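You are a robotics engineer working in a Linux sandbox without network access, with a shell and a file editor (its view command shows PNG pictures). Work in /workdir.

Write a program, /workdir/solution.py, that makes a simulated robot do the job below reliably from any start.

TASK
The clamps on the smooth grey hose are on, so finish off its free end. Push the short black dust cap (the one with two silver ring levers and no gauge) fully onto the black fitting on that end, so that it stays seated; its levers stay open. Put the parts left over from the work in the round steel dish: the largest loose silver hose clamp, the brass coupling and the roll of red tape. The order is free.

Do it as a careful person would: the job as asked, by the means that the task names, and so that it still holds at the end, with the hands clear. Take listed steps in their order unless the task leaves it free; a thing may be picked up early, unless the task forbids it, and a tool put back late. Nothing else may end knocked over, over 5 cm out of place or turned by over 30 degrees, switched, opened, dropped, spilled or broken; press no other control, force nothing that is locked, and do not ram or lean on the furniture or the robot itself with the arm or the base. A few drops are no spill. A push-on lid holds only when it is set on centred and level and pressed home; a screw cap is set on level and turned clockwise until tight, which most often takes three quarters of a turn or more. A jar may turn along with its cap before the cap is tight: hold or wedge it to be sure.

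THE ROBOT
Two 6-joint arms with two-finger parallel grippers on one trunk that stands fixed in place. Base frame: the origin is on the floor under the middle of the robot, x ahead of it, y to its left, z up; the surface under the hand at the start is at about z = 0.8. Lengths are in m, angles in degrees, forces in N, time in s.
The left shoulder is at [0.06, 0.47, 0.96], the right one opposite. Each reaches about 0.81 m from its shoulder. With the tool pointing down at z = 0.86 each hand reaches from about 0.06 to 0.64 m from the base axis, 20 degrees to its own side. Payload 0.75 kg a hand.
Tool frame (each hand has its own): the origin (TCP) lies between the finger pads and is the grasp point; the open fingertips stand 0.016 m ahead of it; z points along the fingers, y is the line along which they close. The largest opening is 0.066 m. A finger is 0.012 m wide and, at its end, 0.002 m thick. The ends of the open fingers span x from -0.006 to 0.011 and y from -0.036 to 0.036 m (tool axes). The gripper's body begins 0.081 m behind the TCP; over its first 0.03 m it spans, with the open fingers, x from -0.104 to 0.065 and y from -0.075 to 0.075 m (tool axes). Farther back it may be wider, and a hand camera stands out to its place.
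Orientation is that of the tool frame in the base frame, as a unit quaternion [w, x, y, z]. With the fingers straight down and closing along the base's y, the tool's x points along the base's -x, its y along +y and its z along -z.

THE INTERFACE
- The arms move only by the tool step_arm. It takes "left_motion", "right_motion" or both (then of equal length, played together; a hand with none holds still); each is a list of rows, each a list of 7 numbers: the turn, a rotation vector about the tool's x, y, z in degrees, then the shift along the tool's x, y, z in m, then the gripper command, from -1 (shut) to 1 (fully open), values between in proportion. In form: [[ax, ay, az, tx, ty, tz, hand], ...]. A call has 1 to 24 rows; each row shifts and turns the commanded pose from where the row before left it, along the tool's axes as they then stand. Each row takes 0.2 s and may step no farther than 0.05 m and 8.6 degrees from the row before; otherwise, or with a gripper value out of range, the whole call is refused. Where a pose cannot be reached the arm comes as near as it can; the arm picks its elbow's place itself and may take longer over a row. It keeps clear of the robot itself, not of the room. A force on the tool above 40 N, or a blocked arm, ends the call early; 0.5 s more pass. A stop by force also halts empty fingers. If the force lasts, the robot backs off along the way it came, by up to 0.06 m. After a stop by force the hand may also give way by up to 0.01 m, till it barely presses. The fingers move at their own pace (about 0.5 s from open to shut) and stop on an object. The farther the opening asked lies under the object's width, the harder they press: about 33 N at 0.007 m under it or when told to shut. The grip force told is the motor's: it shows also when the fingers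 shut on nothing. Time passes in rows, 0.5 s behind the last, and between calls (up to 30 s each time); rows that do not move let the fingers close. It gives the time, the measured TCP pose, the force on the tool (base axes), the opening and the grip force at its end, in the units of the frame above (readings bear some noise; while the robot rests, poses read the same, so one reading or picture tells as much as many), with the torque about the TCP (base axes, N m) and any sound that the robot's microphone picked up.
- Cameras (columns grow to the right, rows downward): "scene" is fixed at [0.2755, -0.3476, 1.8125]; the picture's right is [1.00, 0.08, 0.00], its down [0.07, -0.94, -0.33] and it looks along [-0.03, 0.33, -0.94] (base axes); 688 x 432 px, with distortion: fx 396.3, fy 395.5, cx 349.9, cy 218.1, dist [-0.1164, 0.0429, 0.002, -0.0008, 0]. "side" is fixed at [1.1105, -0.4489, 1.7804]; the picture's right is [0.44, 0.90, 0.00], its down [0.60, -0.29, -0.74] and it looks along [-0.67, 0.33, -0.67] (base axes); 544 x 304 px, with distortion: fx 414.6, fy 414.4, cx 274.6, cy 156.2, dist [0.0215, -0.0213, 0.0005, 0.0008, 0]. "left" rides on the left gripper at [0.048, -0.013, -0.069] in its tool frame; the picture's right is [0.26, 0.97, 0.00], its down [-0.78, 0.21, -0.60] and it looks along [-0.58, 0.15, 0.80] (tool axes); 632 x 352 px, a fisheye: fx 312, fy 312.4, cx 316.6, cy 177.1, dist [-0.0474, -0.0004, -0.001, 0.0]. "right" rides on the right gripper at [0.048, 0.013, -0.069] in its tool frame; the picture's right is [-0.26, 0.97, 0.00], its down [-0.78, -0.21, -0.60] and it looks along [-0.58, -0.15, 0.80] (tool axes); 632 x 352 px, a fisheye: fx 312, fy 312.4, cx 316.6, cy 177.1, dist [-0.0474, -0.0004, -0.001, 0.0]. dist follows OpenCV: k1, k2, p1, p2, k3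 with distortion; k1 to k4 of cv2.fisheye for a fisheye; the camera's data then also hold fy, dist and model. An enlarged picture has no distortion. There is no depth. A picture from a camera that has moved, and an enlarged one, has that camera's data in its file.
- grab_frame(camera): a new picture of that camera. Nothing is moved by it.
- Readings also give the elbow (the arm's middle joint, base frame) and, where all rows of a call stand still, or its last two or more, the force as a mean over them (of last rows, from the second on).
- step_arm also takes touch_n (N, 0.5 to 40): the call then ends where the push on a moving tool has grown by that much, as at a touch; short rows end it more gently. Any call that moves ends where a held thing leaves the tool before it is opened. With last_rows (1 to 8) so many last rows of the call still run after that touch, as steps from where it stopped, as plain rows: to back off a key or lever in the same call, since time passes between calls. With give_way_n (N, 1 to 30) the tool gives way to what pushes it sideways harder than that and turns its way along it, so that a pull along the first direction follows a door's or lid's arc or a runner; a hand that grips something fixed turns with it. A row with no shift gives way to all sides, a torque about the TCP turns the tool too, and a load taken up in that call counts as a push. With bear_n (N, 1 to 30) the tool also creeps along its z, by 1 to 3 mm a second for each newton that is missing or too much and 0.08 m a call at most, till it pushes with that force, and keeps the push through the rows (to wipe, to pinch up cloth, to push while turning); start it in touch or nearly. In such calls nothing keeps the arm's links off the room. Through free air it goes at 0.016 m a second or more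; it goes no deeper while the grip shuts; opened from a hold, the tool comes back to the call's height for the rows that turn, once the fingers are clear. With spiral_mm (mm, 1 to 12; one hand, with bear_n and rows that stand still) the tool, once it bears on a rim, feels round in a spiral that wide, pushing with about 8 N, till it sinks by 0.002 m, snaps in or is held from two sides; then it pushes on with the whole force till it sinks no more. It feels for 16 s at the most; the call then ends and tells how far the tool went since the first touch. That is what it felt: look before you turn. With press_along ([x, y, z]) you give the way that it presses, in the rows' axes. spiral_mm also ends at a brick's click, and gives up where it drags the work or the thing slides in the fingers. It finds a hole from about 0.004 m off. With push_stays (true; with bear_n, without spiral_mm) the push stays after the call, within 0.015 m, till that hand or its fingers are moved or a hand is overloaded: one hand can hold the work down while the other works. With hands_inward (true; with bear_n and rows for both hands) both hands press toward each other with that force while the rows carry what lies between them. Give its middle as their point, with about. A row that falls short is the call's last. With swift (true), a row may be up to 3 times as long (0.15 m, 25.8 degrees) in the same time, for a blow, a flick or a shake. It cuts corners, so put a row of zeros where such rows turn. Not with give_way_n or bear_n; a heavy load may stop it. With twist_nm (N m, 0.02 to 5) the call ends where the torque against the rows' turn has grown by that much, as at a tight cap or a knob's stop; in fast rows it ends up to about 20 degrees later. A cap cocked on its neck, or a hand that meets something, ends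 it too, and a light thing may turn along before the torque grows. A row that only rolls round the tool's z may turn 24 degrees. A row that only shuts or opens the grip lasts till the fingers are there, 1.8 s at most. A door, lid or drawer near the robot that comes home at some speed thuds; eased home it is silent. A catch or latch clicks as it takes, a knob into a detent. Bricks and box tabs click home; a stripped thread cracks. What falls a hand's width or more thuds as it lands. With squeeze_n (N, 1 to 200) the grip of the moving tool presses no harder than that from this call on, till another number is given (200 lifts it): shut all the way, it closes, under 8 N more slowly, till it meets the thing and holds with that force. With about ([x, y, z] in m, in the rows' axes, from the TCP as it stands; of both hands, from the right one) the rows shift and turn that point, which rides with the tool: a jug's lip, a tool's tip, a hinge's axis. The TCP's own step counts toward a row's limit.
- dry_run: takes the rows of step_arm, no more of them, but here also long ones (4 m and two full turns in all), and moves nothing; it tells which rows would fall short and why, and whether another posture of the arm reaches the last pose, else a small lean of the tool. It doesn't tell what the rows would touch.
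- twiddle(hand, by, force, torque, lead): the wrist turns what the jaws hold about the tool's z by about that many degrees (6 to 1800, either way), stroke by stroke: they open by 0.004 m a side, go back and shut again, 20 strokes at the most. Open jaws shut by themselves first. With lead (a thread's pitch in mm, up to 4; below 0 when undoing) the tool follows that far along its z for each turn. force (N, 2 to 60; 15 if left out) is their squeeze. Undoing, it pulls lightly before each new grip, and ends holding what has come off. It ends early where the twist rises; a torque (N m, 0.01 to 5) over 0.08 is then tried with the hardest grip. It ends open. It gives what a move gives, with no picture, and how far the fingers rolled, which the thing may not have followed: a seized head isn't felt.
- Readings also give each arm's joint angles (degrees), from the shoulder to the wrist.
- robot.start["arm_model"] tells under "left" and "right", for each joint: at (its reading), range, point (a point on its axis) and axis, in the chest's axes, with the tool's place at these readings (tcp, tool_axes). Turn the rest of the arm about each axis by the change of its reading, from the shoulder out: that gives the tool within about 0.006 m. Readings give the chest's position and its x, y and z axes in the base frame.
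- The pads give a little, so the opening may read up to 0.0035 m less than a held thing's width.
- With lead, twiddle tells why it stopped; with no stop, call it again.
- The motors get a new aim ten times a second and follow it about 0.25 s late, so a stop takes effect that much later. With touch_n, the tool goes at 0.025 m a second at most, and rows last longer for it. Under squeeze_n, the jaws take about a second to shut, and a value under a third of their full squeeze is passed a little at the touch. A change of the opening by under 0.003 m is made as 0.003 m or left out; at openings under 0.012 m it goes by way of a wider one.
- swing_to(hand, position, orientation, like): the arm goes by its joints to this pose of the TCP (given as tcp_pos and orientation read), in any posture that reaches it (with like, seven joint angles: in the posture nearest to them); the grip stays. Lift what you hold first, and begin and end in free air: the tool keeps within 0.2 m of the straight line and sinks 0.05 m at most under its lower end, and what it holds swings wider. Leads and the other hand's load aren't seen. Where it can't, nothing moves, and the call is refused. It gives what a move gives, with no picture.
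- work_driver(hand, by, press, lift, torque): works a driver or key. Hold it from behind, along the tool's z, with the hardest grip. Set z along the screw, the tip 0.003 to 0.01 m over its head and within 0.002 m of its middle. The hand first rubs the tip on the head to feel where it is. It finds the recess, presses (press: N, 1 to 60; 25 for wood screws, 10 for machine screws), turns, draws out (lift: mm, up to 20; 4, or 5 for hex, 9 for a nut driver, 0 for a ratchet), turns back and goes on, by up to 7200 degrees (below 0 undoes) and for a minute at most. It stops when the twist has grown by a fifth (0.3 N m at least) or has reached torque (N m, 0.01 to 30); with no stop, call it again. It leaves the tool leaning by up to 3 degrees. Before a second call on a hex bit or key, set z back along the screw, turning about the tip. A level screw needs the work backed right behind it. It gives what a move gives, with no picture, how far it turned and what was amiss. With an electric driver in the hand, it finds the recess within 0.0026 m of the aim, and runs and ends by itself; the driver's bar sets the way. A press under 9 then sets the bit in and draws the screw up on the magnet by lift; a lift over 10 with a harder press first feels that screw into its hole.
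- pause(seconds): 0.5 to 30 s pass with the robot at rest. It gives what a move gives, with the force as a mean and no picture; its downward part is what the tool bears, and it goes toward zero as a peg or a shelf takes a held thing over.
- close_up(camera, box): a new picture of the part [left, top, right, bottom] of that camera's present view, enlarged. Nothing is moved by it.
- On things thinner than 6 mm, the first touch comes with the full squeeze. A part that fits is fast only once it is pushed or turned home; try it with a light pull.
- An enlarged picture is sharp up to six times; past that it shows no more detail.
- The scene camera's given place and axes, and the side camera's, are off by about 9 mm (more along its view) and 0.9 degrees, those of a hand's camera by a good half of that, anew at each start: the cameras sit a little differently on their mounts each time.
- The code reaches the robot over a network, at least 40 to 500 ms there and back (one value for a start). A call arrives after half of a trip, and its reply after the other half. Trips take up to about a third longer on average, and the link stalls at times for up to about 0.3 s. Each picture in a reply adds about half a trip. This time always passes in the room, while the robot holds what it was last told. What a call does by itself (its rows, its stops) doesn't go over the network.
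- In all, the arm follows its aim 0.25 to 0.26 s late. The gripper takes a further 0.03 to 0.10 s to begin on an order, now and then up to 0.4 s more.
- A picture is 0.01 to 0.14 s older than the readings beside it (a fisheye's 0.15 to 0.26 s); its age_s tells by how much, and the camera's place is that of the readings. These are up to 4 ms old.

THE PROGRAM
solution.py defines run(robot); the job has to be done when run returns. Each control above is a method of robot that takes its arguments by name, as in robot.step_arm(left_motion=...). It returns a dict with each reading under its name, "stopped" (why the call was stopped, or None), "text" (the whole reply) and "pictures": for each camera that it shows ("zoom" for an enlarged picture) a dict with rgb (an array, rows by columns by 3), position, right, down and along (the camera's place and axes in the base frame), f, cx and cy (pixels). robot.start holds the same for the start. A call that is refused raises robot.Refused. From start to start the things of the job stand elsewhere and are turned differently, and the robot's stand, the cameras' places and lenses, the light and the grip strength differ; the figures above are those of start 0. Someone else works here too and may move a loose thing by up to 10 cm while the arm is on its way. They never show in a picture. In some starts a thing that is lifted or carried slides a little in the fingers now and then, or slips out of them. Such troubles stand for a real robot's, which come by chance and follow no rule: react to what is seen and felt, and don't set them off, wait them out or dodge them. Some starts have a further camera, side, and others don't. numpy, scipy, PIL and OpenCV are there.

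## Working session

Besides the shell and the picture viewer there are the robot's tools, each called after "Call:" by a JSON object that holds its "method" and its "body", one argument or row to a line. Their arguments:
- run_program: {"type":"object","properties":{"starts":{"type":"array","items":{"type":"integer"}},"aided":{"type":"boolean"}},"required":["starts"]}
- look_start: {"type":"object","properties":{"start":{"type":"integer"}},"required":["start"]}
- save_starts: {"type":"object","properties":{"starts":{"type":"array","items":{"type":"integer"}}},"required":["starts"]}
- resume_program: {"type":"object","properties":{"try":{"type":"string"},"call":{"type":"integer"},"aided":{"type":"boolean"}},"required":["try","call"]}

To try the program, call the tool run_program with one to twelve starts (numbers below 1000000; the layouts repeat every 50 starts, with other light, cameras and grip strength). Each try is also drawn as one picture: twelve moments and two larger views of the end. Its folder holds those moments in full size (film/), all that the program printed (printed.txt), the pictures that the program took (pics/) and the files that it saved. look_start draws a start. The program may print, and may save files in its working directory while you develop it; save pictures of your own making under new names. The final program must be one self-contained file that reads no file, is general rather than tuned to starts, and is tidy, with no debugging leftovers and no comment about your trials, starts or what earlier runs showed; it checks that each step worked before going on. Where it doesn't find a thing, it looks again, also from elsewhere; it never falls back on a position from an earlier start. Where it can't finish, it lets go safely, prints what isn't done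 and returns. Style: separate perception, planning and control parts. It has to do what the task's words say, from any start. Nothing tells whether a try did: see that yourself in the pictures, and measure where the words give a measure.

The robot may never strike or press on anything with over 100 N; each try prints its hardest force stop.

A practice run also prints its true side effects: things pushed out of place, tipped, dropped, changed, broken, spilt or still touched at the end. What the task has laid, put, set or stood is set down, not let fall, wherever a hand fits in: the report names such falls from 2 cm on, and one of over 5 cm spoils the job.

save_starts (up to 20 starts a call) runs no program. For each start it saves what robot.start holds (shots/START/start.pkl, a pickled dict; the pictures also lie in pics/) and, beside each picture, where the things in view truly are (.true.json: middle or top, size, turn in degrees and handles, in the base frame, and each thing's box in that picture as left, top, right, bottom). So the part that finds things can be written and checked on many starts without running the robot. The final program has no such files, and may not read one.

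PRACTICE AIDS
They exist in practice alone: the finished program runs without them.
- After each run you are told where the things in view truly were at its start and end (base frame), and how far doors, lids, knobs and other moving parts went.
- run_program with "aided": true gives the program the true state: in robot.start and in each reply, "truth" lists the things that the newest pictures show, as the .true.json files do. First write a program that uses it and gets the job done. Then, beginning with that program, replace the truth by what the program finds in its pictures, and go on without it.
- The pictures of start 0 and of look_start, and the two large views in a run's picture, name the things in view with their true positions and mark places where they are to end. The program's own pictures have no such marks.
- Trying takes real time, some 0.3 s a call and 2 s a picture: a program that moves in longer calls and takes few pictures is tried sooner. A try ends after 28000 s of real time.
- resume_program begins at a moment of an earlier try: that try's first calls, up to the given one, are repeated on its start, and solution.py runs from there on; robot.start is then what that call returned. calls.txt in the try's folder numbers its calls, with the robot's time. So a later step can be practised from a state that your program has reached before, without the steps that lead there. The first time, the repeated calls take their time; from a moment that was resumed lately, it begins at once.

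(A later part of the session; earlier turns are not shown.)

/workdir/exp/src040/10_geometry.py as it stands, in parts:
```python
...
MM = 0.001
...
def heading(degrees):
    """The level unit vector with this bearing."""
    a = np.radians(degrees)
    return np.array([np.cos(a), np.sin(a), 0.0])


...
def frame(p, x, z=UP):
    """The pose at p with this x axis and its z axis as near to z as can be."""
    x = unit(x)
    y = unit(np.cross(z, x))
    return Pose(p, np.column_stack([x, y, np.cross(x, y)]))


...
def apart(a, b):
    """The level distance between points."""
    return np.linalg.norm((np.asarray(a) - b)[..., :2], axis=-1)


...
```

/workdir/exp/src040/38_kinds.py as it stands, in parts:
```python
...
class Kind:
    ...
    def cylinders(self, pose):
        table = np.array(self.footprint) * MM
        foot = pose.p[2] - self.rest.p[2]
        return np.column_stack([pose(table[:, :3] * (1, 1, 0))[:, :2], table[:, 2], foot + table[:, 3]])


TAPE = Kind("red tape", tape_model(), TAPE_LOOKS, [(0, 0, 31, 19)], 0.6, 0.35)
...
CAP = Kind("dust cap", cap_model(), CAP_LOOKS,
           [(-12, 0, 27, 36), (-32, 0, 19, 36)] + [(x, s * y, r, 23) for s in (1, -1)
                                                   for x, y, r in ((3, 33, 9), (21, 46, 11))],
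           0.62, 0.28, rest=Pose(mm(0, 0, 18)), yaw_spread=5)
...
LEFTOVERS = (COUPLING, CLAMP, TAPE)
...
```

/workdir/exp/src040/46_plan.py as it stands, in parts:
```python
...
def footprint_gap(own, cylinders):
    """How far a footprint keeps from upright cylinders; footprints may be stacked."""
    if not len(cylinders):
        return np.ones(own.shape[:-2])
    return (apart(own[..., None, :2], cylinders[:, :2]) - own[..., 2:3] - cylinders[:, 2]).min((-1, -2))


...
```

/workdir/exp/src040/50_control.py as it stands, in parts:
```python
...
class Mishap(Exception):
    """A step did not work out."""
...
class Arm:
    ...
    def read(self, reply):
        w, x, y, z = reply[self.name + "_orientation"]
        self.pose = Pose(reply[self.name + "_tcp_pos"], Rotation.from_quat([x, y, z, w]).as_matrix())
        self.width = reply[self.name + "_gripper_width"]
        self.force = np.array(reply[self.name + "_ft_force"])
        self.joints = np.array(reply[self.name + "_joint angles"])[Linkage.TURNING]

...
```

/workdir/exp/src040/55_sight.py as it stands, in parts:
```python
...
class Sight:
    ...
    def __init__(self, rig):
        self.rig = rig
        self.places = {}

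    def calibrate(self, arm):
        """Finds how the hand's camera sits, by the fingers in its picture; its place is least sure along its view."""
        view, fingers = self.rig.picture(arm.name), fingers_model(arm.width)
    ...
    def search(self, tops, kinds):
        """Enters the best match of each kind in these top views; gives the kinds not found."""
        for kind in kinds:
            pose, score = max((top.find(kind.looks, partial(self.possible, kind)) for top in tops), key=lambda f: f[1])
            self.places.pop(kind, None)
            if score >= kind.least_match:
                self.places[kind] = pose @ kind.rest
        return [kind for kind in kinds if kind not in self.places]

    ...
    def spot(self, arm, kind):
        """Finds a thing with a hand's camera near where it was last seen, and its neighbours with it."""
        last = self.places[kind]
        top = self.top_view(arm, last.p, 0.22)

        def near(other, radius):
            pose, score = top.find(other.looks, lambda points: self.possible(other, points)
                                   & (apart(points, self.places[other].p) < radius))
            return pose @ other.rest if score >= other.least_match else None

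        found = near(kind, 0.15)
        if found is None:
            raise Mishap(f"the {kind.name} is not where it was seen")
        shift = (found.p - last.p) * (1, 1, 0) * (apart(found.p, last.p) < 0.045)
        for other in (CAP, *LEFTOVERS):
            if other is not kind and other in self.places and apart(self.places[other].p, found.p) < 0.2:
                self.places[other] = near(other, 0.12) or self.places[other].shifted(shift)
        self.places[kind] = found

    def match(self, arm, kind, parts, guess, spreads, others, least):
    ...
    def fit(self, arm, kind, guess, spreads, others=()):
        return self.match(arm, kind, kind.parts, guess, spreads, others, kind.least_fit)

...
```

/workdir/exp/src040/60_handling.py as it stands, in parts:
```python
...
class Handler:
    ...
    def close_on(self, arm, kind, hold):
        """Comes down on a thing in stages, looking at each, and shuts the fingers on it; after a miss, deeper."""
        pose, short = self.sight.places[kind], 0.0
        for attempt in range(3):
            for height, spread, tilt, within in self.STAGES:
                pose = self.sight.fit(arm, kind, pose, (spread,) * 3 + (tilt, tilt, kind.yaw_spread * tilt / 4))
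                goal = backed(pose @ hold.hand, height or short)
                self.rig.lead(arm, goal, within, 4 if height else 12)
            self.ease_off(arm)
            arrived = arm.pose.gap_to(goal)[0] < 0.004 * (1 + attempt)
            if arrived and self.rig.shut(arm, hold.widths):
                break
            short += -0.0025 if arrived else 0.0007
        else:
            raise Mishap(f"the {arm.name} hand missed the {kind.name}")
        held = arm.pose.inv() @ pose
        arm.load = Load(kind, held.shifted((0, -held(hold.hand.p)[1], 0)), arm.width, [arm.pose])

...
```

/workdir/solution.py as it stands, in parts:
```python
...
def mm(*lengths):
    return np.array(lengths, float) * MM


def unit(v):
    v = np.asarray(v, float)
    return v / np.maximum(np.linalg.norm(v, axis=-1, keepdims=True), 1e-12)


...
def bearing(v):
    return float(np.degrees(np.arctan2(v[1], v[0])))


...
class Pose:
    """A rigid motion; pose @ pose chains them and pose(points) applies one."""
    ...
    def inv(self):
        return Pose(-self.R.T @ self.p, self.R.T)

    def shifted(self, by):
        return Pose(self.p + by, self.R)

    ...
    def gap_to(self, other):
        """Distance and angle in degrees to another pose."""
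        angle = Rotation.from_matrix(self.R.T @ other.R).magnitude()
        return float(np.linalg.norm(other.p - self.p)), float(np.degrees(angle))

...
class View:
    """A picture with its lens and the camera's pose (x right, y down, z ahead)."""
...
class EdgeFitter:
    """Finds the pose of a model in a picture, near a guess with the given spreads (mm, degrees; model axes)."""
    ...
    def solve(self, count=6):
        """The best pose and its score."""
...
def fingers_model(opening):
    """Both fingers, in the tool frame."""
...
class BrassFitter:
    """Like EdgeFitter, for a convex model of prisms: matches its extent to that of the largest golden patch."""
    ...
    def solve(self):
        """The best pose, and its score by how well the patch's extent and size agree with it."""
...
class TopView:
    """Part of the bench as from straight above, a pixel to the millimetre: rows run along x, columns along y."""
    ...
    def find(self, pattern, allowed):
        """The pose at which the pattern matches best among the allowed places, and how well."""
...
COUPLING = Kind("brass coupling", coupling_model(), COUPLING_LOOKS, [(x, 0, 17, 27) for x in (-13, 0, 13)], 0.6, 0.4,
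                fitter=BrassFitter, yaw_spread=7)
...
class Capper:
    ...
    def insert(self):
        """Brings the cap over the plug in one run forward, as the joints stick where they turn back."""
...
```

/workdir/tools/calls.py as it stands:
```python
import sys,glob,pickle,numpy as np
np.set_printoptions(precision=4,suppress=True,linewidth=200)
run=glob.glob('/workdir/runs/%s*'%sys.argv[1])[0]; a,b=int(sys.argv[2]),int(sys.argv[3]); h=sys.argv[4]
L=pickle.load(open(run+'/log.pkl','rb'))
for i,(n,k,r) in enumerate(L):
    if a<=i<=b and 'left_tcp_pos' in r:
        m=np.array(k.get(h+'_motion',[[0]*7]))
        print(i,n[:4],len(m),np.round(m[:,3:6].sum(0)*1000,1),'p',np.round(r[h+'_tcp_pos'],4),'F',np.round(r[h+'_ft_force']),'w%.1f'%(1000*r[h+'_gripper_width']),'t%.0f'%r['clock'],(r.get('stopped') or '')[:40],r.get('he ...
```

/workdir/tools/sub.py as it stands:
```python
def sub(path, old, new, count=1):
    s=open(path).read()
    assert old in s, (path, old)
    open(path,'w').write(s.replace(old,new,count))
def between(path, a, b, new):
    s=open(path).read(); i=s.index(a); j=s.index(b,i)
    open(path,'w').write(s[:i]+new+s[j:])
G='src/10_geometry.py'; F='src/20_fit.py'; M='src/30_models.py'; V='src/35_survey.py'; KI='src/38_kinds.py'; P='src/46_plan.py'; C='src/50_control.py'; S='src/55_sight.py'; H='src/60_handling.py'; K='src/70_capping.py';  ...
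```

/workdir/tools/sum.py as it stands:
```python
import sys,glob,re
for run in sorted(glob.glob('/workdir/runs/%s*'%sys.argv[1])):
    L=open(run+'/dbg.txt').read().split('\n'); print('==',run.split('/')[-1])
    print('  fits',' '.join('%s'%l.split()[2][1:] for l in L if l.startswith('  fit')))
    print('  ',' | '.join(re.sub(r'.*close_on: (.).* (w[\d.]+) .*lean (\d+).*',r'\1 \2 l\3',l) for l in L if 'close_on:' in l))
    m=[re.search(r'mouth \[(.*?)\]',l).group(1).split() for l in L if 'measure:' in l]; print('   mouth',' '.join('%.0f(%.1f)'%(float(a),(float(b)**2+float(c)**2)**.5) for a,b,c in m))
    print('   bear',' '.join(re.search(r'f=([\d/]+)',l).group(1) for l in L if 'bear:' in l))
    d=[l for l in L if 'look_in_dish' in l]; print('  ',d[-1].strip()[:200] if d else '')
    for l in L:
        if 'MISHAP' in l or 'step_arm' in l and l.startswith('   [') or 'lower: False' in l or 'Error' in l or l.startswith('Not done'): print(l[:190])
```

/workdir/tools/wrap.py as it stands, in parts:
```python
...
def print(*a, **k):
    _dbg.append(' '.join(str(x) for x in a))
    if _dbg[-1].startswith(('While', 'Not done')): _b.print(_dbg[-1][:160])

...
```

View /workdir/v/a.png

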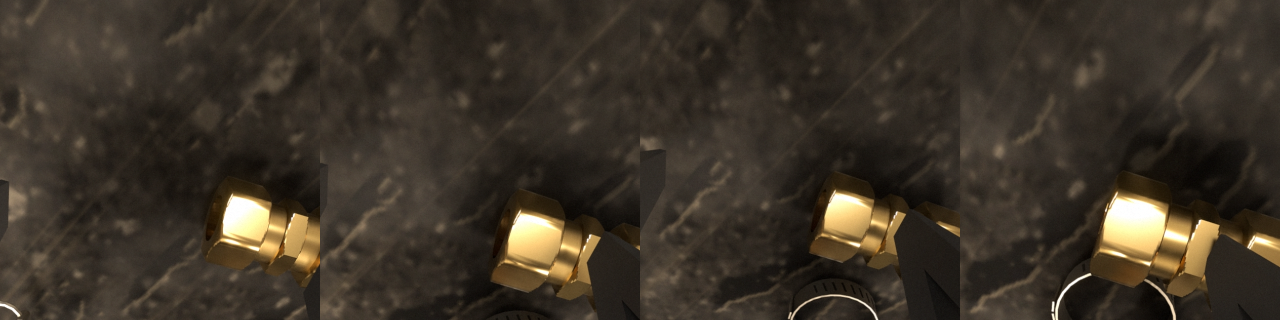

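```bash
cd /workdir && cat > exp/strays.py <<'E'
import re,glob,collections,numpy as np
pat=re.compile(r'fit(\d+)\s+(\S*)\s*score ([\d.]+) moved \[([^\]]*)\] \[([^\]]*)\] at \[([^\]]*)\]')
data=collections.defaultdict(list)
for f in sorted(glob.glob('runs/03[0-9]_*/dbg.txt')+glob.glob('runs/04*/dbg.txt')):
    kind=None;fits=[]
    for l in open(f):
        m=re.search(r'\] inspect (\w) (\w+)',l)
        if m: kind=m.group(2);fits=[];continue
        m=pat.search(l)
        if m and kind:
            fits.append((float(m.group(3)),*[np.array(m.group(i).split(),float) for i in (4,5,6)]))
        if 'close_on:' in l and kind:
            data[kind].append((f,fits));kind=None
        if 'MISHAP' in l and kind:
            print(f.split('/')[1],kind,l.strip()[:70],[(s,round(float(np.linalg.norm(m))),round(p[2],3)) for s,m,r,p in fits][:6].__repr__().replace('np.float64',''));kind=None
for k,v in data.items():
    first=np.array([[fs[0][0],np.linalg.norm(fs[0][1]),fs[0][3][2]] for f,fs in v if fs])
    rest=np.array([[s,np.linalg.norm(m),p[2]] for f,fs in v for s,m,r,p in fs[1:]])
    print(k,len(v))
    for n,a in (('first',first),('rest',rest)):
        print('  ',n,'score',np.percentile(a[:,0],[0,2,10,50]).round(2),'moved',np.percentile(a[:,1],[50,90,98,100]).round(1),'z',np.percentile(a[:,2],[0,2,50,98,100]).round(3))
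E
python3 exp/strays.py
```

```text
030_start8 coupling MISHAP in spot the brass coupling is not where it was seen []
030_start8 coupling MISHAP in spot the brass coupling is not where it was seen []
030_start8 coupling MISHAP in spot the brass coupling is not where it was seen []
031_start55 tape MISHAP in close_on the left hand lost sight of the red tape [(0.75, 4, (0.803)), (0.05, 1, (0.802)), (0.11, 17, (0.812))]
031_start64 coupling MISHAP in close_on the left hand lost sight of the brass coupling [(0.87, 3, (0.797)), (0.06, 8, (0.798)), (0.18, 43, (0.811))]
031_start67 fitting MISHAP in close_on the right hand missed the hose fitting [(0.44, 15, (0.815)), (0.47, 2, (0.815)), (0.45, 1, (0.815)), (0.41, 3, (0.815)), (0.48, 2, (0.815)), (0.46, 1, (0.815))]
031_start67 fitting MISHAP in close_on the right hand missed the hose fitting [(0.44, 18, (0.815)), (0.48, 2, (0.815)), (0.45, 1, (0.815)), (0.42, 3, (0.815)), (0.49, 2, (0.816)), (0.47, 1, (0.815))]
031_start81 fitting MISHAP in close_on the right hand missed the hose fitting [(0.47, 5, (0.82)), (0.5, 1, (0.821)), (0.47, 1, (0.821)), (0.47, 0, (0.821)), (0.48, 1, (0.821)), (0.48, 1, (0.821))]
031_start81 cap MISHAP in spot the dust cap is not where it was seen []
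031_start81 cap MISHAP in spot the dust cap is not where it was seen []
031_start81 cap MISHAP in spot the dust cap is not where it was seen []
032_start83 coupling MISHAP in close_on the left hand lost sight of the brass coupling [(0.23, 55, (0.803)), (0.25, 63, (0.812))]
033_start13 fitting MISHAP in inspect the dust cap slipped out of the left hand []
033_start15 cap MISHAP in close_on the left hand lost sight of the dust cap [(0.26, 3, (0.817)), (0.22, 3, (0.818))]
033_start3 cap MISHAP in spot the dust cap is not where it was seen []
033_start3 cap MISHAP in spot the dust cap is not where it was seen []
033_start3 cap MISHAP in spot the dust cap is not where it was seen []
033_start3 cap MISHAP in spot the dust cap is not where it was seen []
033_start3 cap MISHAP in spot the dust cap is not where it was seen []
034_start127 tape MISHAP in close_on the left hand lost sight of the red tape [(0.1, 21, (0.807)), (0.07, 29, (0.789))]
034_start130 coupling MISHAP in close_on the left hand lost sight of the brass coupling [(0.91, 8, (0.795)), (0.12, 22, (0.795)), (0.2, 44, (0.802))]
036_start101 coupling MISHAP in close_on the left hand lost sight of the brass coupling [(0.95, 5, (0.795)), (0.12, 14, (0.795)), (0.18, 25, (0.789))]
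036_start110 tape MISHAP in close_on the right hand lost sight of the red tape [(0.78, 4, (0.799)), (0.06, 4, (0.798)), (0.08, 20, (0.807))]
037_start202 coupling MISHAP in close_on the left hand lost sight of the brass coupling [(0.89, 3, (0.798)), (0.02, 5, (0.796)), (0.22, 39, (0.794))]
037_start233 clamp MISHAP in close_on the left hand missed the wide clamp [(0.65, 12, (0.811)), (0.6, 2, (0.81)), (0.6, 1, (0.81)), (0.56, 1, (0.81)), (0.61, 2, (0.811)), (0.61, 1, (0.81))]
037_start233 clamp MISHAP in close_on the left hand missed the wide clamp [(0.67, 13, (0.811)), (0.6, 2, (0.811)), (0.61, 1, (0.81)), (0.57, 0, (0.81)), (0.62, 2, (0.811)), (0.61, 1, (0.81))]
037_start233 clamp MISHAP in close_on the left hand missed the wide clamp [(0.66, 13, (0.811)), (0.61, 2, (0.811)), (0.61, 1, (0.811)), (0.57, 0, (0.81)), (0.62, 1, (0.811)), (0.6, 1, (0.81))]
037_start233 clamp MISHAP in close_on the left hand missed the wide clamp [(0.65, 13, (0.81)), (0.59, 2, (0.81)), (0.6, 1, (0.81)), (0.57, 1, (0.81)), (0.63, 1, (0.811)), (0.6, 1, (0.81))]
037_start233 clamp MISHAP in close_on the left hand missed the wide clamp [(0.66, 13, (0.811)), (0.61, 2, (0.811)), (0.61, 1, (0.81)), (0.56, 1, (0.81)), (0.62, 1, (0.811)), (0.61, 1, (0.81))]
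037_start233 clamp MISHAP in close_on the left hand missed the wide clamp [(0.66, 13, (0.811)), (0.6, 2, (0.811)), (0.6, 1, (0.81)), (0.57, 1, (0.81)), (0.62, 2, (0.811)), (0.6, 1, (0.81))]
040_start308 coupling MISHAP in close_on the left hand lost sight of the brass coupling [(0.9, 6, (0.799)), (0.07, 17, (0.795)), (0.27, 26, (0.791))]
040_start318 coupling MISHAP in close_on the left hand lost sight of the brass coupling [(0.95, 10, (0.794)), (0.13, 18, (0.789)), (0.25, 35, (0.78))]
040_start337 coupling MISHAP in close_on the left hand lost sight of the brass coupling [(0.91, 5, (0.796)), (0.18, 20, (0.793)), (0.27, 34, (0.781))]
coupling 73
   first score [0.55 0.69 0.85 0.93] moved [ 6.6 11.3 35.6 58.4] z [0.79  0.79  0.796 0.801 0.802]
   rest score [0.06 0.75 0.85 0.94] moved [ 1.8  4.9 19.7 44. ] z [0.789 0.792 0.798 0.805 0.809]
clamp 69
   first score [0.55 0.57 0.59 0.63] moved [ 4.9  9.  17.8 19.4] z [0.798 0.799 0.803 0.813 0.814]
   rest score [0.55 0.57 0.6  0.63] moved [1.6 3.7 4.8 5.2] z [0.797 0.799 0.802 0.812 0.815]
tape 118
   first score [0.69 0.7  0.73 0.76] moved [ 5.   8.9 13.6 14.7] z [0.791 0.794 0.799 0.805 0.809]
   rest score [0.69 0.7  0.72 0.74] moved [ 1.6  4.2  6.3 17.9] z [0.793 0.795 0.799 0.806 0.809]
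cap 73
   first score [0.19 0.33 0.4  0.42] moved [ 6.4 11.4 13.4 15.2] z [0.812 0.813 0.817 0.82  0.82 ]
   rest score [0.31 0.37 0.4  0.43] moved [ 1.6  4.   5.8 15.2] z [0.814 0.815 0.818 0.821 0.822]
fitting 79
   first score [0.43 0.44 0.45 0.47] moved [13.7 22.9 27.5 29.2] z [0.813 0.814 0.821 0.823 0.824]
   rest score [0.41 0.45 0.47 0.49] moved [ 1.8  6.4  9.2 10.8] z [0.815 0.815 0.821 0.824 0.825]
```

```bash
cd /workdir && cp solution.py exp/clean041.py && cat runs/041_start416/pics/014_zoom.json; echo; cat runs/041_start416/pics/001_left.json; echo; cat > exp/refit416.py <<'E'
import json,sys,numpy as np
from PIL import Image
sys.path.insert(0,'/workdir')
from solution import *
d='runs/041_start416/pics/'
def load(n):
    j=json.load(open(d+n+'.json')); j['rgb']=np.array(Image.open(d+n+'.png').convert('RGB')); return View(j)
mount=Pose([0.048,-0.013,-0.069],Rotation.from_matrix(np.column_stack([[0.26,0.97,0],[-0.78,0.21,-0.6],[-0.58,0.15,0.8]])).as_matrix())
v=load('001_left'); arm=v.pose@mount.inv()
f=fingers_model(0.066)
fits=[EdgeFitter(f,v,arm.shifted(dd*unit(arm.p-v.pose.p)),(4,3,4.5,.5,.5,.5)).solve(8) for dd in mm(0,-9,9,-17,17)]
seen,sc=max(fits,key=lambda x:x[1]); err=arm.inv()@seen; print(sc,err.p)
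def cor(n):
    v=load(n); a=v.pose@mount.inv(); v.pose=a@err.inv()@a.inv()@v.pose; return v,a
v,a=cor('011_left')
top=TopView(v,np.array([.1,-.1,0]),np.array([.54,.34,0]))
pose,s=top.find(COUPLING.looks,lambda p:np.ones(p.shape[:2],bool)); print(pose.p,bearing(pose.R[:,0]),s)
for n,sp in (('014_zoom',(8,8,8,4,4,7)),('016_zoom',(3,3,3,2,2,3.5)),('017_zoom',(6,6,6,4,4,7)),('020_zoom',(3,3,3,2,2,3.5))):
    v,a=cor(n)
    p,s=BrassFitter(COUPLING.parts,v,pose,sp,[(q,a) for q in f]).solve()
    print(n,'arm',a.p.round(3),'fit',p.p.round(3),round(bearing(p.R[:,0])),round(s,2),'moved',pose.gap_to(p))
    if s>=0.4: pose=p
E
python3 exp/refit416.py
```

```text
{"position": [0.2925, 0.1351, 0.957], "right": [0.7064, 0.7079, 0.0038], "down": [0.5653, -0.5672, 0.5989], "along": [0.426, -0.4209, -0.8009], "f": 845.6, "cx": 342.8, "cy": 582.0, "age_s": 0.194}
{"position": [0.2582, 0.1677, 1.1621], "right": [-0.2545, 0.967, 0.0106], "down": [0.7807, 0.199, 0.5924], "along": [0.5707, 0.159, -0.8057], "f": 312.0, "cx": 316.6, "cy": 177.1, "fy": 312.4, "dist": [-0.0474, -0.0004, -0.001, 0.0], "model": "fisheye", "age_s": 0.202}
0.42588535707168984 [ 0.00238607 -0.00235009 -0.00724416]
[0.32660994 0.10001878 0.8       ] 29.999999999999996 0.9788956642150879
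014_zoom arm [0.328 0.1   0.888] fit [0.376 0.111 0.803] 32 0.74 moved (0.05040738266896709, 4.337945790961442)
016_zoom arm [0.38  0.107 0.854] fit [0.394 0.103 0.811] 30 0.37 moved (0.020745137959475003, 2.2962111381060875)
017_zoom arm [0.38  0.107 0.854] fit [0.411 0.104 0.792] 24 0.45 moved (0.03735677910989502, 9.210679329243845)
020_zoom arm [0.418 0.095 0.845] fit [0.434 0.101 0.796] 23 0.43 moved (0.024092956557764753, 2.479123869417928)
```

```bash
cd /workdir && python3 - <<'E'
exec(open('tools/sub.py').read())
sub(H,"""                pose = self.sight.fit(arm, kind, pose, (spread,) * 3 + (tilt, tilt, kind.yaw_spread * tilt / 4))
""","""                guess, spreads = pose, (spread,) * 3 + (tilt, tilt, kind.yaw_spread * tilt / 4)
                pose = self.sight.fit(arm, kind, guess, spreads)
                if pose.gap_to(guess)[0] > 5.5 * spread * MM:
                    raise Mishap(f"the {kind.name} has moved")
""")
E
tools/build.sh src/90_main.py
```

```text
2096 solution.py
```

Call:
{"method": "run_program", "body": {
  "starts": [416,420]
}}

```text
start 416: the program ran to its end; ended at 421 s after 221 calls; force stops 0; side effects: none; picture: runs/042_start416/film.png
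truly, at the start (base frame, m): wide hose clamp middle [0.447, 0.07, 0.805], turned -83.0 degrees; steel parts dish middle [0.394, 0.303, 0.821], turned -22.0 degrees; cam adapter middle [0.478, -0.281, 0.817], turned -132.0 degrees; brass coupling middle [0.32, 0.115, 0.814], turned 25.0 degrees; insulating tape middle [0.296, -0.113, 0.809], turned 14.0 degrees; dust cap second cam lever middle [0.341, -0.054, 0.818], turned to 125.0 degrees (shut 0.0, open 125.0); dust cap middle [0.369, -0.02, 0.818], turned 90.0 degrees; dust cap first cam lever middle [0.341, 0.014, 0.818], turned to 125.0 degrees (shut 0.0, open 125.0); gauge coupler first cam lever middle [0.509, 0.241, 0.818], turned to 0.0 degrees (shut 0.0, open 125.0); test valve lever middle [0.516, 0.315, 0.845], turned to 0.0 degrees (shut 0.0, open 90.0); gauge coupler middle [0.532, 0.29, 0.827], turned -177.0 degrees; nut driver middle [0.528, 0.022, 0.816], turned 94.0 degrees; gauge coupler second cam lever middle [0.56, 0.243, 0.818], turned to 0.0 degrees (shut 0.0, open 125.0); rear clamp screw middle [0.484, -0.309, 0.827], turned to 0.0 degrees (shut 0.0, open 1980.0); outlet hose middle [0.608, -0.268, 0.847]
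truly, at the end (base frame, m): wide hose clamp middle [0.377, 0.278, 0.819], turned 3.0 degrees; steel parts dish middle [0.394, 0.303, 0.821], turned -22.0 degrees; cam adapter middle [0.478, -0.285, 0.817], turned -131.0 degrees; brass coupling middle [0.426, 0.299, 0.828], turned 73.0 degrees; insulating tape middle [0.382, 0.329, 0.823], turned 31.0 degrees; wide clamp screw middle [0.397, 0.292, 0.819], turned to 0.0 degrees (shut 0.0, open 720.0); dust cap first cam lever middle [0.456, -0.305, 0.824], turned to 125.0 degrees (shut 0.0, open 125.0); battery plug middle [0.585, 0.587, 0.893], turned 90.0 degrees; test valve lever middle [0.516, 0.315, 0.845], turned to 0.0 degrees (shut 0.0, open 90.0); dust cap middle [0.457, -0.26, 0.821], turned -131.0 degrees; pump rocker switch middle [0.581, 0.644, 0.869], turned to -12.0 degrees (shut -12.0, open 12.0); gauge coupler middle [0.532, 0.29, 0.827], turned -177.0 degrees; worn rubber gasket middle [0.605, 0.5, 0.802], turned 90.0 degrees; dust cap second cam lever middle [0.5, -0.253, 0.817], turned to 125.0 degrees (shut 0.0, open 125.0); battery isolator knob middle [0.58, 0.711, 0.877], turned to 0.0 degrees (shut 0.0, open 90.0); gauge coupler first cam lever middle [0.509, 0.241, 0.818], turned to 0.0 degrees (shut 0.0, open 125.0)
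truly, parts that move: dust cap second cam lever turns from 0 (shut) to 125 (open) degrees: 125 at the start, 125 to 125 on the way, 125 at the end; dust cap first cam lever turns from 0 (shut) to 125 (open) degrees: 125 at the start, 125 to 125 on the way, 125 at the end; gauge coupler first cam lever turns from 0 (shut) to 125 (open) degrees: 0 at the start, 0 to 0 on the way, 0 at the end; test valve lever turns from 0 (shut) to 90 (open) degrees: 0 at the start, 0 to 0 on the way, 0 at the end; gauge coupler second cam lever turns from 0 (shut) to 125 (open) degrees: 0 at the start, 0 to 0 on the way, 0 at the end; rear clamp screw turns from 0 (shut) to 1980 (open) degrees: 0 at the start, 0 to 0 on the way, 0 at the end; pump rocker switch turns from -12 (shut) to 12 (open) degrees: -12 at the start, -12 to -12 on the way, -12 at the end; battery isolator knob turns from 0 (shut) to 90 (open) degrees: 0 at the start, 0 to 0 on the way, 0 at the end
While dealing with the brass coupling: the left hand lost sight of the brass coupling.

start 420: the program ran to its end; ended at 537 s after 255 calls; force stops 2, the hardest at 40 N; side effects: none; picture: runs/042_start420/film.png
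truly, at the start (base frame, m): wide hose clamp middle [0.495, 0.054, 0.805], turned 121.0 degrees; steel parts dish middle [0.425, 0.18, 0.821], turned -90.0 degrees; cam adapter middle [0.528, -0.33, 0.817], turned -132.0 degrees; brass coupling middle [0.339, 0.038, 0.814], turned -91.0 degrees; insulating tape middle [0.337, -0.259, 0.809], turned -6.0 degrees; wide clamp screw middle [0.474, 0.065, 0.805], turned to -0.0 degrees (shut 0.0, open 720.0); dust cap first cam lever middle [0.391, -0.035, 0.818], turned to 125.0 degrees (shut 0.0, open 125.0); dust cap middle [0.419, -0.07, 0.818], turned 90.0 degrees; gauge coupler first cam lever middle [0.559, 0.191, 0.818], turned to 0.0 degrees (shut 0.0, open 125.0); dust cap second cam lever middle [0.391, -0.104, 0.818], turned to 125.0 degrees (shut 0.0, open 125.0); test valve lever middle [0.566, 0.265, 0.845], turned to 0.0 degrees (shut 0.0, open 90.0); nut driver middle [0.578, -0.028, 0.816], turned 94.0 degrees; gauge coupler middle [0.582, 0.24, 0.827], turned -177.0 degrees; gauge coupler second cam lever middle [0.61, 0.193, 0.818], turned to 0.0 degrees (shut 0.0, open 125.0); hose clamp middle [0.672, 0.311, 0.809], turned -170.0 degrees
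truly, at the end (base frame, m): wide hose clamp middle [0.424, 0.15, 0.819], turned 44.0 degrees; steel parts dish middle [0.425, 0.18, 0.821], turned -90.0 degrees; cam adapter middle [0.528, -0.338, 0.817], turned -129.0 degrees; brass coupling middle [0.466, 0.185, 0.828], turned 101.0 degrees; insulating tape middle [0.403, 0.201, 0.823], turned 73.0 degrees; dust cap first cam lever middle [0.506, -0.358, 0.829], turned to 125.0 degrees (shut 0.0, open 125.0); dust cap middle [0.506, -0.314, 0.821], turned -129.0 degrees; battery plug middle [0.635, 0.538, 0.893], turned 90.0 degrees; dust cap second cam lever middle [0.549, -0.306, 0.813], turned to 125.0 degrees (shut 0.0, open 125.0); test valve lever middle [0.566, 0.265, 0.845], turned to 0.0 degrees (shut 0.0, open 90.0); battery isolator knob middle [0.629, 0.661, 0.877], turned to 0.0 degrees (shut 0.0, open 90.0); wide clamp screw middle [0.43, 0.173, 0.819], turned to 0.0 degrees (shut 0.0, open 720.0); battery lead middle [0.694, 0.643, 0.987]; worn rubber gasket middle [0.655, 0.45, 0.802], turned 90.0 degrees; gauge needle middle [0.583, 0.219, 0.855], turned to 0.0 degrees (shut 0.0, open 270.0); outlet hose middle [0.659, -0.32, 0.848]
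truly, parts that move: wide clamp screw turns from 0 (shut) to 720 (open) degrees: -0 at the start, -0 to -0 on the way, 0 at the end; dust cap first cam lever turns from 0 (shut) to 125 (open) degrees: 125 at the start, 125 to 125 on the way, 125 at the end; gauge coupler first cam lever turns from 0 (shut) to 125 (open) degrees: 0 at the start, 0 to 0 on the way, 0 at the end; dust cap second cam lever turns from 0 (shut) to 125 (open) degrees: 125 at the start, 125 to 125 on the way, 125 at the end; test valve lever turns from 0 (shut) to 90 (open) degrees: 0 at the start, 0 to 0 on the way, 0 at the end; gauge coupler second cam lever turns from 0 (shut) to 125 (open) degrees: 0 at the start, 0 to 0 on the way, 0 at the end; pump rocker switch turns from -12 (shut) to 12 (open) degrees: -12 at the start, -12 to -12 on the way, -12 at the end; battery isolator knob turns from 0 (shut) to 90 (open) degrees: 0 at the start, 0 to 0 on the way, 0 at the end
While dealing with the dust cap: the dust cap is not where it was seen.
```

```bash
cd /workdir && python3 tools/sum.py 042 | grep -v '^  fits' | cut -c1-200; grep -n "search\|spot\|inspect\|MISHAP\|look_round" runs/042_start420/dbg.txt | cut -c1-260
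```

```text
== 042_start416
   L w51.3 l2 | L w43.1 l12 | L w14.5 l27 | R w36.1 l18 | R w22.7 l12
   mouth 44(22.1) 30(4.4) 22(3.3) 14(2.9) 9(2.5) 6(1.5) 2(0.5) -1(0.5) -5(0.6) -11(0.8) -16(0.8) -18(0.7)
   bear 8/8 14/14 19/19 0/0
   [220] look_in_dish: coupling(0.032 -0.003 0.814 y75 p1) clamp(-0.023 -0.024 0.819 y-0 p3) tape(-0.014 0.026 0.814 y28 p2)
   MISHAP in close_on the left hand lost sight of the brass coupling
   [198] step_arm  ['heard: snap']
== 042_start420
   L w51.0 l1 | L w41.4 l17 | R w12.9 l2 | L w12.6 l20 | R w36.1 l19 | R w22.1 l13
   mouth 45(8.5) 28(2.3) 21(1.5) 15(1.4) 10(0.5) 6(1.1) 4(1.5) 2(0.5) -2(0.9) -4(0.7) -12(0.7) -16(0.6) -22(0.6)
   bear 8/8 14/14 19/17 0/0
   [254] look_in_dish: coupling(0.043 0.003 0.815 y-76 p2) clamp(-0.007 -0.031 0.819 y55 p1) tape(-0.023 0.021 0.814 y32 p1)
   MISHAP in spot the dust cap is not where it was seen
   [183] step_arm stopped in row 7 (right hand): the force on the tool passed its limit at 40 N (the reading []
   [228] step_arm  ['heard: snap']
   [234] step_arm stopped in row 5 (right hand): the force on the tool passed its limit at 40 N (the reading []
11:[2] look_round [coupling dish fitting] [coupling clamp tape cap]
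12:     [6] search: {dish: 0.98, fitting: 0.93, cap: 0.93, coupling: 0.72, clamp: 0.87, tape: 0.95} dish(0.394 0.180 0.800 y0 p0) fitting(0.476 -0.310 0.821 y144 p5) cap(0.366 -0.070 0.818 y180 p0) coupling(0.306 0.036 0.800 y70 p0) clamp(0.467 0.050 0.800 y12
14:[6] inspect L coupling
15:     [8] spot: {coupling: 0.99, cap: 0.81, clamp: 0.31}(0.342 0.031 0.800 y90 p0)
28:[32] inspect L clamp
29:     [34] spot: {clamp: 0.84, cap: 0.81}(0.501 0.046 0.800 y120 p0)
42:[63] inspect R tape
43:     [65] spot: {tape: 0.92, cap: 0.4}(0.343 -0.257 0.800 y0 p0)
50:[88] inspect L tape
51:     [90] spot: {tape: 0.9, cap: 0.55}(0.362 -0.013 0.800 y0 p0)
64:[116] inspect R cap
65:   MISHAP in spot the dust cap is not where it was seen
67:[119] look_round [cap fitting] [cap]
68:     [123] search: {cap: 0.93, fitting: 0.93} dish(0.430 0.178 0.800 y-0 p1) fitting(0.480 -0.304 0.821 y136 p5) cap(0.366 -0.070 0.818 y180 p0)
70:[123] inspect R cap
71:     [125] spot: {cap: 0.8}(0.401 -0.065 0.818 y180 p0)
81:[155] inspect R fitting
82:     [158] spot: {fitting: 0.86}(0.529 -0.306 0.821 y128 p5)
```

```bash
cd /workdir && ls runs/042_start420/pics | grep right.png; python3 tools/calls.py 042_start420 115 125 right | cut -c1-200; python3 tools/calls.py 042_start420 180 185 right | cut -c1-200;python3 tools/calls.py 042_start420 230 237 right | cut -c1-200
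```

```text
000_right.png
002_right.png
084_right.png
147_right.png
154_right.png
190_right.png
116 step 1 [0 0 0] p [ 0.2911 -0.4989  1.0254] F [ 9.  1. -1.] w26.9 t247  
117 step 3 [0. 0. 0.] p [ 0.2905 -0.4988  1.0254] F [ 8.  1. -2.] w65.8 t249  
118 step 13 [-237.2  308.2   90. ] p [ 0.4023 -0.1202  0.94  ] F [-15. -15.  -4.] w65.8 t253  
120 step 13 [ 255.7 -293.   -90. ] p [ 0.2932 -0.4993  1.0279] F [13. -1.  3.] w65.8 t258  
124 step 13 [-194.8  325.2   90. ] p [ 0.3336 -0.1123  0.9436] F [-11. -15.  -4.] w65.8 t272  
180 step 2 [ -3.8  -1.4 -14.5] p [ 0.5379 -0.2511  0.8611] F [24.  5. -9.] w22.4 t380  
181 step 1 [-1.4 -0.2 -6.5] p [ 0.5357 -0.2518  0.8663] F [  8.  -2. -11.] w22.4 t381  
183 step 7 [-56.9 -39.5  25.7] p [ 0.5392 -0.2061  0.8481] F [-22. -12.  -3.] w22.7 t386 stopped in row 7 (right hand): the force 
184 step 4 [-34.3  -9.6  -5.9] p [ 0.5391 -0.1876  0.8539] F [25.  1. -6.] w22.7 t388  
185 step 2 [-17.   -2.8  -7.4] p [ 0.5358 -0.1799  0.8628] F [28.  2. -8.] w22.7 t389  
230 step 1 [0 0 0] p [ 0.5327 -0.1742  0.8654] F [16.  1. -6.] w23.0 t485  
231 step 5 [36.3  2.4 -6.8] p [ 0.541  -0.1988  0.8602] F [16.  4. -7.] w23.0 t487  
232 step 1 [0 0 0] p [ 0.5403 -0.1997  0.8592] F [ 8. -0. -8.] w23.0 t489  
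234 step 5 [ 39.   25.5 -23.4] p [ 0.5373 -0.2533  0.8859] F [-6. -4. -1.] w23.2 t493 stopped in row 5 (right hand): the force 
235 step 2 [ 2.9 -2.1 17. ] p [ 0.536  -0.2558  0.8669] F [-30. -15.  -4.] w23.0 t495  
236 step 1 [-3.2 -4.3 -1.1] p [ 0.5366 -0.253   0.8667] F [-32. -15.  -3.] w23.0 t496  
237 step 6 [55.8 43.1 -3.6] p [ 0.5435 -0.3153  0.8654] F [-13.  -6.  -2.] w23.0 t498  
```

```bash
cd /workdir && ls runs/042_start420/pics | grep left.png; python3 - <<'E'
import cv2,glob,numpy as np
d='runs/042_start420/pics/'
l=sorted(glob.glob(d+'*_left.png'))[-1]
cv2.imwrite('v/a.png',np.hstack([cv2.imread(l),cv2.imread(d+'147_right.png')]))
E
```

```text
000_left.png
001_left.png
011_left.png
045_left.png
113_left.png
```

View /workdir/v/a.png

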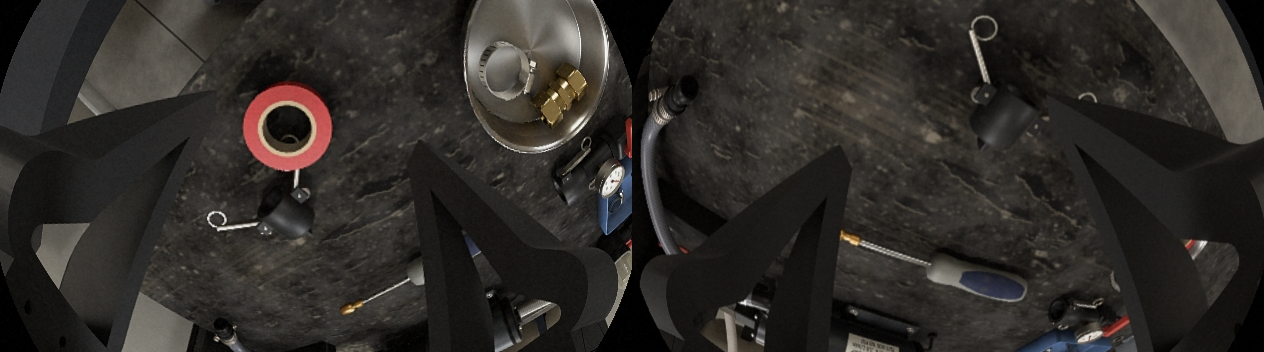

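```bash
cd /workdir && python3 - <<'E'
exec(open('tools/sub.py').read())
sub(S,"""        self.places = {}

""","""        self.places = {}
        self.spotted = set()

""")
sub(S,"""            self.places.pop(kind, None)
""","""            self.places.pop(kind, None)
            self.spotted.discard(kind)
""")
sub(S,'''        """Finds a thing with a hand's camera near where it was last seen, and its neighbours with it."""
''','''        """Finds a thing with a hand's camera near where it was last seen, and its neighbours with it.
        A hidden neighbour that is only known from the survey is taken to share the thing's error in that."""
''')
sub(S,"""        shift = (found.p - last.p) * (1, 1, 0) * (apart(found.p, last.p) < 0.045)
        for other in (CAP, *LEFTOVERS):
            if other is not kind and other in self.places and apart(self.places[other].p, found.p) < 0.2:
                self.places[other] = near(other, 0.12) or self.places[other].shifted(shift)
        self.places[kind] = found
""","""        survey_error = kind not in self.spotted and apart(found.p, last.p) < 0.045
        poses = {kind: found}
        for other in (CAP, *LEFTOVERS):
            if other is not kind and other in self.places and apart(self.places[other].p, found.p) < 0.2:
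                pose = near(other, 0.12)
                if pose is None and survey_error and other not in self.spotted:
                    pose = self.places[other].shifted((found.p - last.p) * (1, 1, 0))
                if pose:
                    poses[other] = pose
        self.places.update(poses)
        self.spotted.update(poses)
""")
E
sed -n 50,85p src/55_sight.py
```

```text
    def top_view(self, arm, middle, radius):
        hidden = [(pose @ part.pose)(part.corners) for part, pose in arm.fingers()
                  if isinstance(part, Prism) and part.weight]
        return TopView(self.rig.picture(arm.name), middle - radius, middle + radius, hidden)

    def spot(self, arm, kind):
        """Finds a thing with a hand's camera near where it was last seen, and its neighbours with it.
        A hidden neighbour that is only known from the survey is taken to share the thing's error in that."""
        last = self.places[kind]
        top = self.top_view(arm, last.p, 0.22)

        def near(other, radius):
            pose, score = top.find(other.looks, lambda points: self.possible(other, points)
                                   & (apart(points, self.places[other].p) < radius))
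            return pose @ other.rest if score >= other.least_match else None

        found = near(kind, 0.15)
        if found is None:
            raise Mishap(f"the {kind.name} is not where it was seen")
        survey_error = kind not in self.spotted and apart(found.p, last.p) < 0.045
        poses = {kind: found}
        for other in (CAP, *LEFTOVERS):
            if other is not kind and other in self.places and apart(self.places[other].p, found.p) < 0.2:
                pose = near(other, 0.12)
                if pose is None and survey_error and other not in self.spotted:
                    pose = self.places[other].shifted((found.p - last.p) * (1, 1, 0))
                if pose:
                    poses[other] = pose
        self.places.update(poses)
        self.spotted.update(poses)

    def match(self, arm, kind, parts, guess, spreads, others, least):
        """The pose of a model near a guess, from an enlarged picture."""
        others = arm.fingers() + [(part, pose) for other, pose in others for part in other.parts]
        for widening in (1, 2):
            spreads = widening * np.array(spreads, float)
```

```bash
cd /workdir && python3 - <<'E'
exec(open('tools/sub.py').read())
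sub(S,"""        survey_error = kind not in self.spotted and apart(found.p, last.p) < 0.045
        poses = {kind: found}
        for other in (CAP, *LEFTOVERS):
            if other is not kind and other in self.places and apart(self.places[other].p, found.p) < 0.2:
                pose = near(other, 0.12)
                if pose is None and survey_error and other not in self.spotted:
                    pose = self.places[other].shifted((found.p - last.p) * (1, 1, 0))
                if pose:
                    poses[other] = pose
""","""        lies_as_surveyed = kind not in self.spotted and apart(found.p, last.p) < 0.045
        poses = {kind: found}
        for other in (CAP, *LEFTOVERS):
            if other is not kind and other in self.places and apart(self.places[other].p, found.p) < 0.2:
                pose = near(other, 0.12)
                if pose:
                    poses[other] = pose
                elif lies_as_surveyed and other not in self.spotted:
                    poses[other] = self.places[other].shifted((found.p - last.p) * (1, 1, 0))
""")
sub(S,"A hidden neighbour that is only known from the survey is taken to share the thing's error in that.","A hidden neighbour known only from the survey is taken to be as far off as the thing was.")
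E
tools/build.sh src/90_main.py; cat > exp/relays.py <<'E'
import re,glob,sys,json,numpy as np
sys.path.insert(0,'exp')
from clean041 import *
for f in sorted(glob.glob('runs/%s*/dbg.txt'%sys.argv[1])):
    t=open(f).read()
    sp=re.findall(r'inspect (\w) (\w+)\n\s+\[\d+\] spot: \{[^}]*\}\(([-\d. ]+) y(-?\d+)',t)
    caps=[s for s in sp if s[1]=='cap']
    if not caps: continue
    cap=frame(np.array(caps[0][2].split(),float),heading(int(caps[0][3])))
    for a,b in zip(sp,sp[1:]):
        if a[1]==b[1]=='tape' and a[0]=='R' and b[0]=='L':
            p=Pose(np.array(b[2].split(),float))
            print(f.split('/')[1],b[2],'gap to cap %.0f'%(1000*footprint_gap(TAPE.cylinders(p),CAP.cylinders(cap))))
E
python3 exp/relays.py 03 | tail -42; python3 exp/relays.py 04
```

```text
2105 solution.py
030_start12 0.358 0.095 0.800 gap to cap 22
030_start25 0.319 -0.033 0.800 gap to cap 27
030_start29 0.276 0.051 0.800 gap to cap 10
030_start33 0.338 -0.045 0.800 gap to cap 10
030_start4 0.306 0.075 0.800 gap to cap 10
030_start8 0.309 -0.011 0.800 gap to cap 39
031_start50 0.271 -0.057 0.800 gap to cap 28
031_start52 0.283 -0.023 0.800 gap to cap 9
031_start55 0.267 -0.007 0.800 gap to cap 23
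031_start61 0.314 -0.010 0.800 gap to cap 29
031_start64 0.293 -0.045 0.800 gap to cap 9
031_start67 0.347 0.007 0.800 gap to cap -1
031_start81 0.347 0.044 0.800 gap to cap 23
032_start70 0.359 0.002 0.800 gap to cap -16
032_start75 0.319 -0.037 0.800 gap to cap 26
032_start81 0.347 0.043 0.800 gap to cap 23
032_start83 0.333 -0.049 0.800 gap to cap 14
032_start84 0.349 0.015 0.800 gap to cap 6
034_start121 0.288 -0.018 0.800 gap to cap 14
034_start127 0.323 0.035 0.800 gap to cap 13
034_start130 0.328 0.024 0.800 gap to cap 11
034_start132 0.329 -0.056 0.800 gap to cap 22
034_start135 0.326 0.002 0.800 gap to cap 13
034_start139 0.279 -0.007 0.800 gap to cap 14
035_start120 0.362 0.048 0.800 gap to cap 27
035_start121 0.287 0.002 0.800 gap to cap 4
035_start132 0.316 0.028 0.800 gap to cap 37
036_start101 0.310 -0.053 0.800 gap to cap 8
036_start107 0.298 0.025 0.800 gap to cap 13
036_start109 0.298 0.033 0.800 gap to cap 27
036_start110 0.385 -0.018 0.800 gap to cap -39
036_start124 0.312 0.033 0.800 gap to cap 19
036_start136 0.287 -0.049 0.800 gap to cap 12
037_start202 0.281 -0.009 0.800 gap to cap 14
037_start205 0.282 0.082 0.800 gap to cap 27
037_start208 0.296 0.026 0.800 gap to cap 43
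037_start211 0.329 0.010 0.800 gap to cap 12
037_start214 0.300 0.044 0.800 gap to cap 9
037_start217 0.347 -0.002 0.800 gap to cap 8
037_start225 0.321 -0.032 0.800 gap to cap 24
037_start231 0.345 0.042 0.800 gap to cap 22
037_start233 0.342 -0.049 0.800 gap to cap 7
040_start233 0.337 -0.049 0.800 gap to cap 12
040_start308 0.329 -0.016 0.800 gap to cap 19
040_start310 0.372 0.066 0.800 gap to cap -11
040_start325 0.320 -0.036 0.800 gap to cap 20
040_start339 0.276 -0.007 0.800 gap to cap 15
042_start420 0.362 -0.013 0.800 gap to cap -23
```

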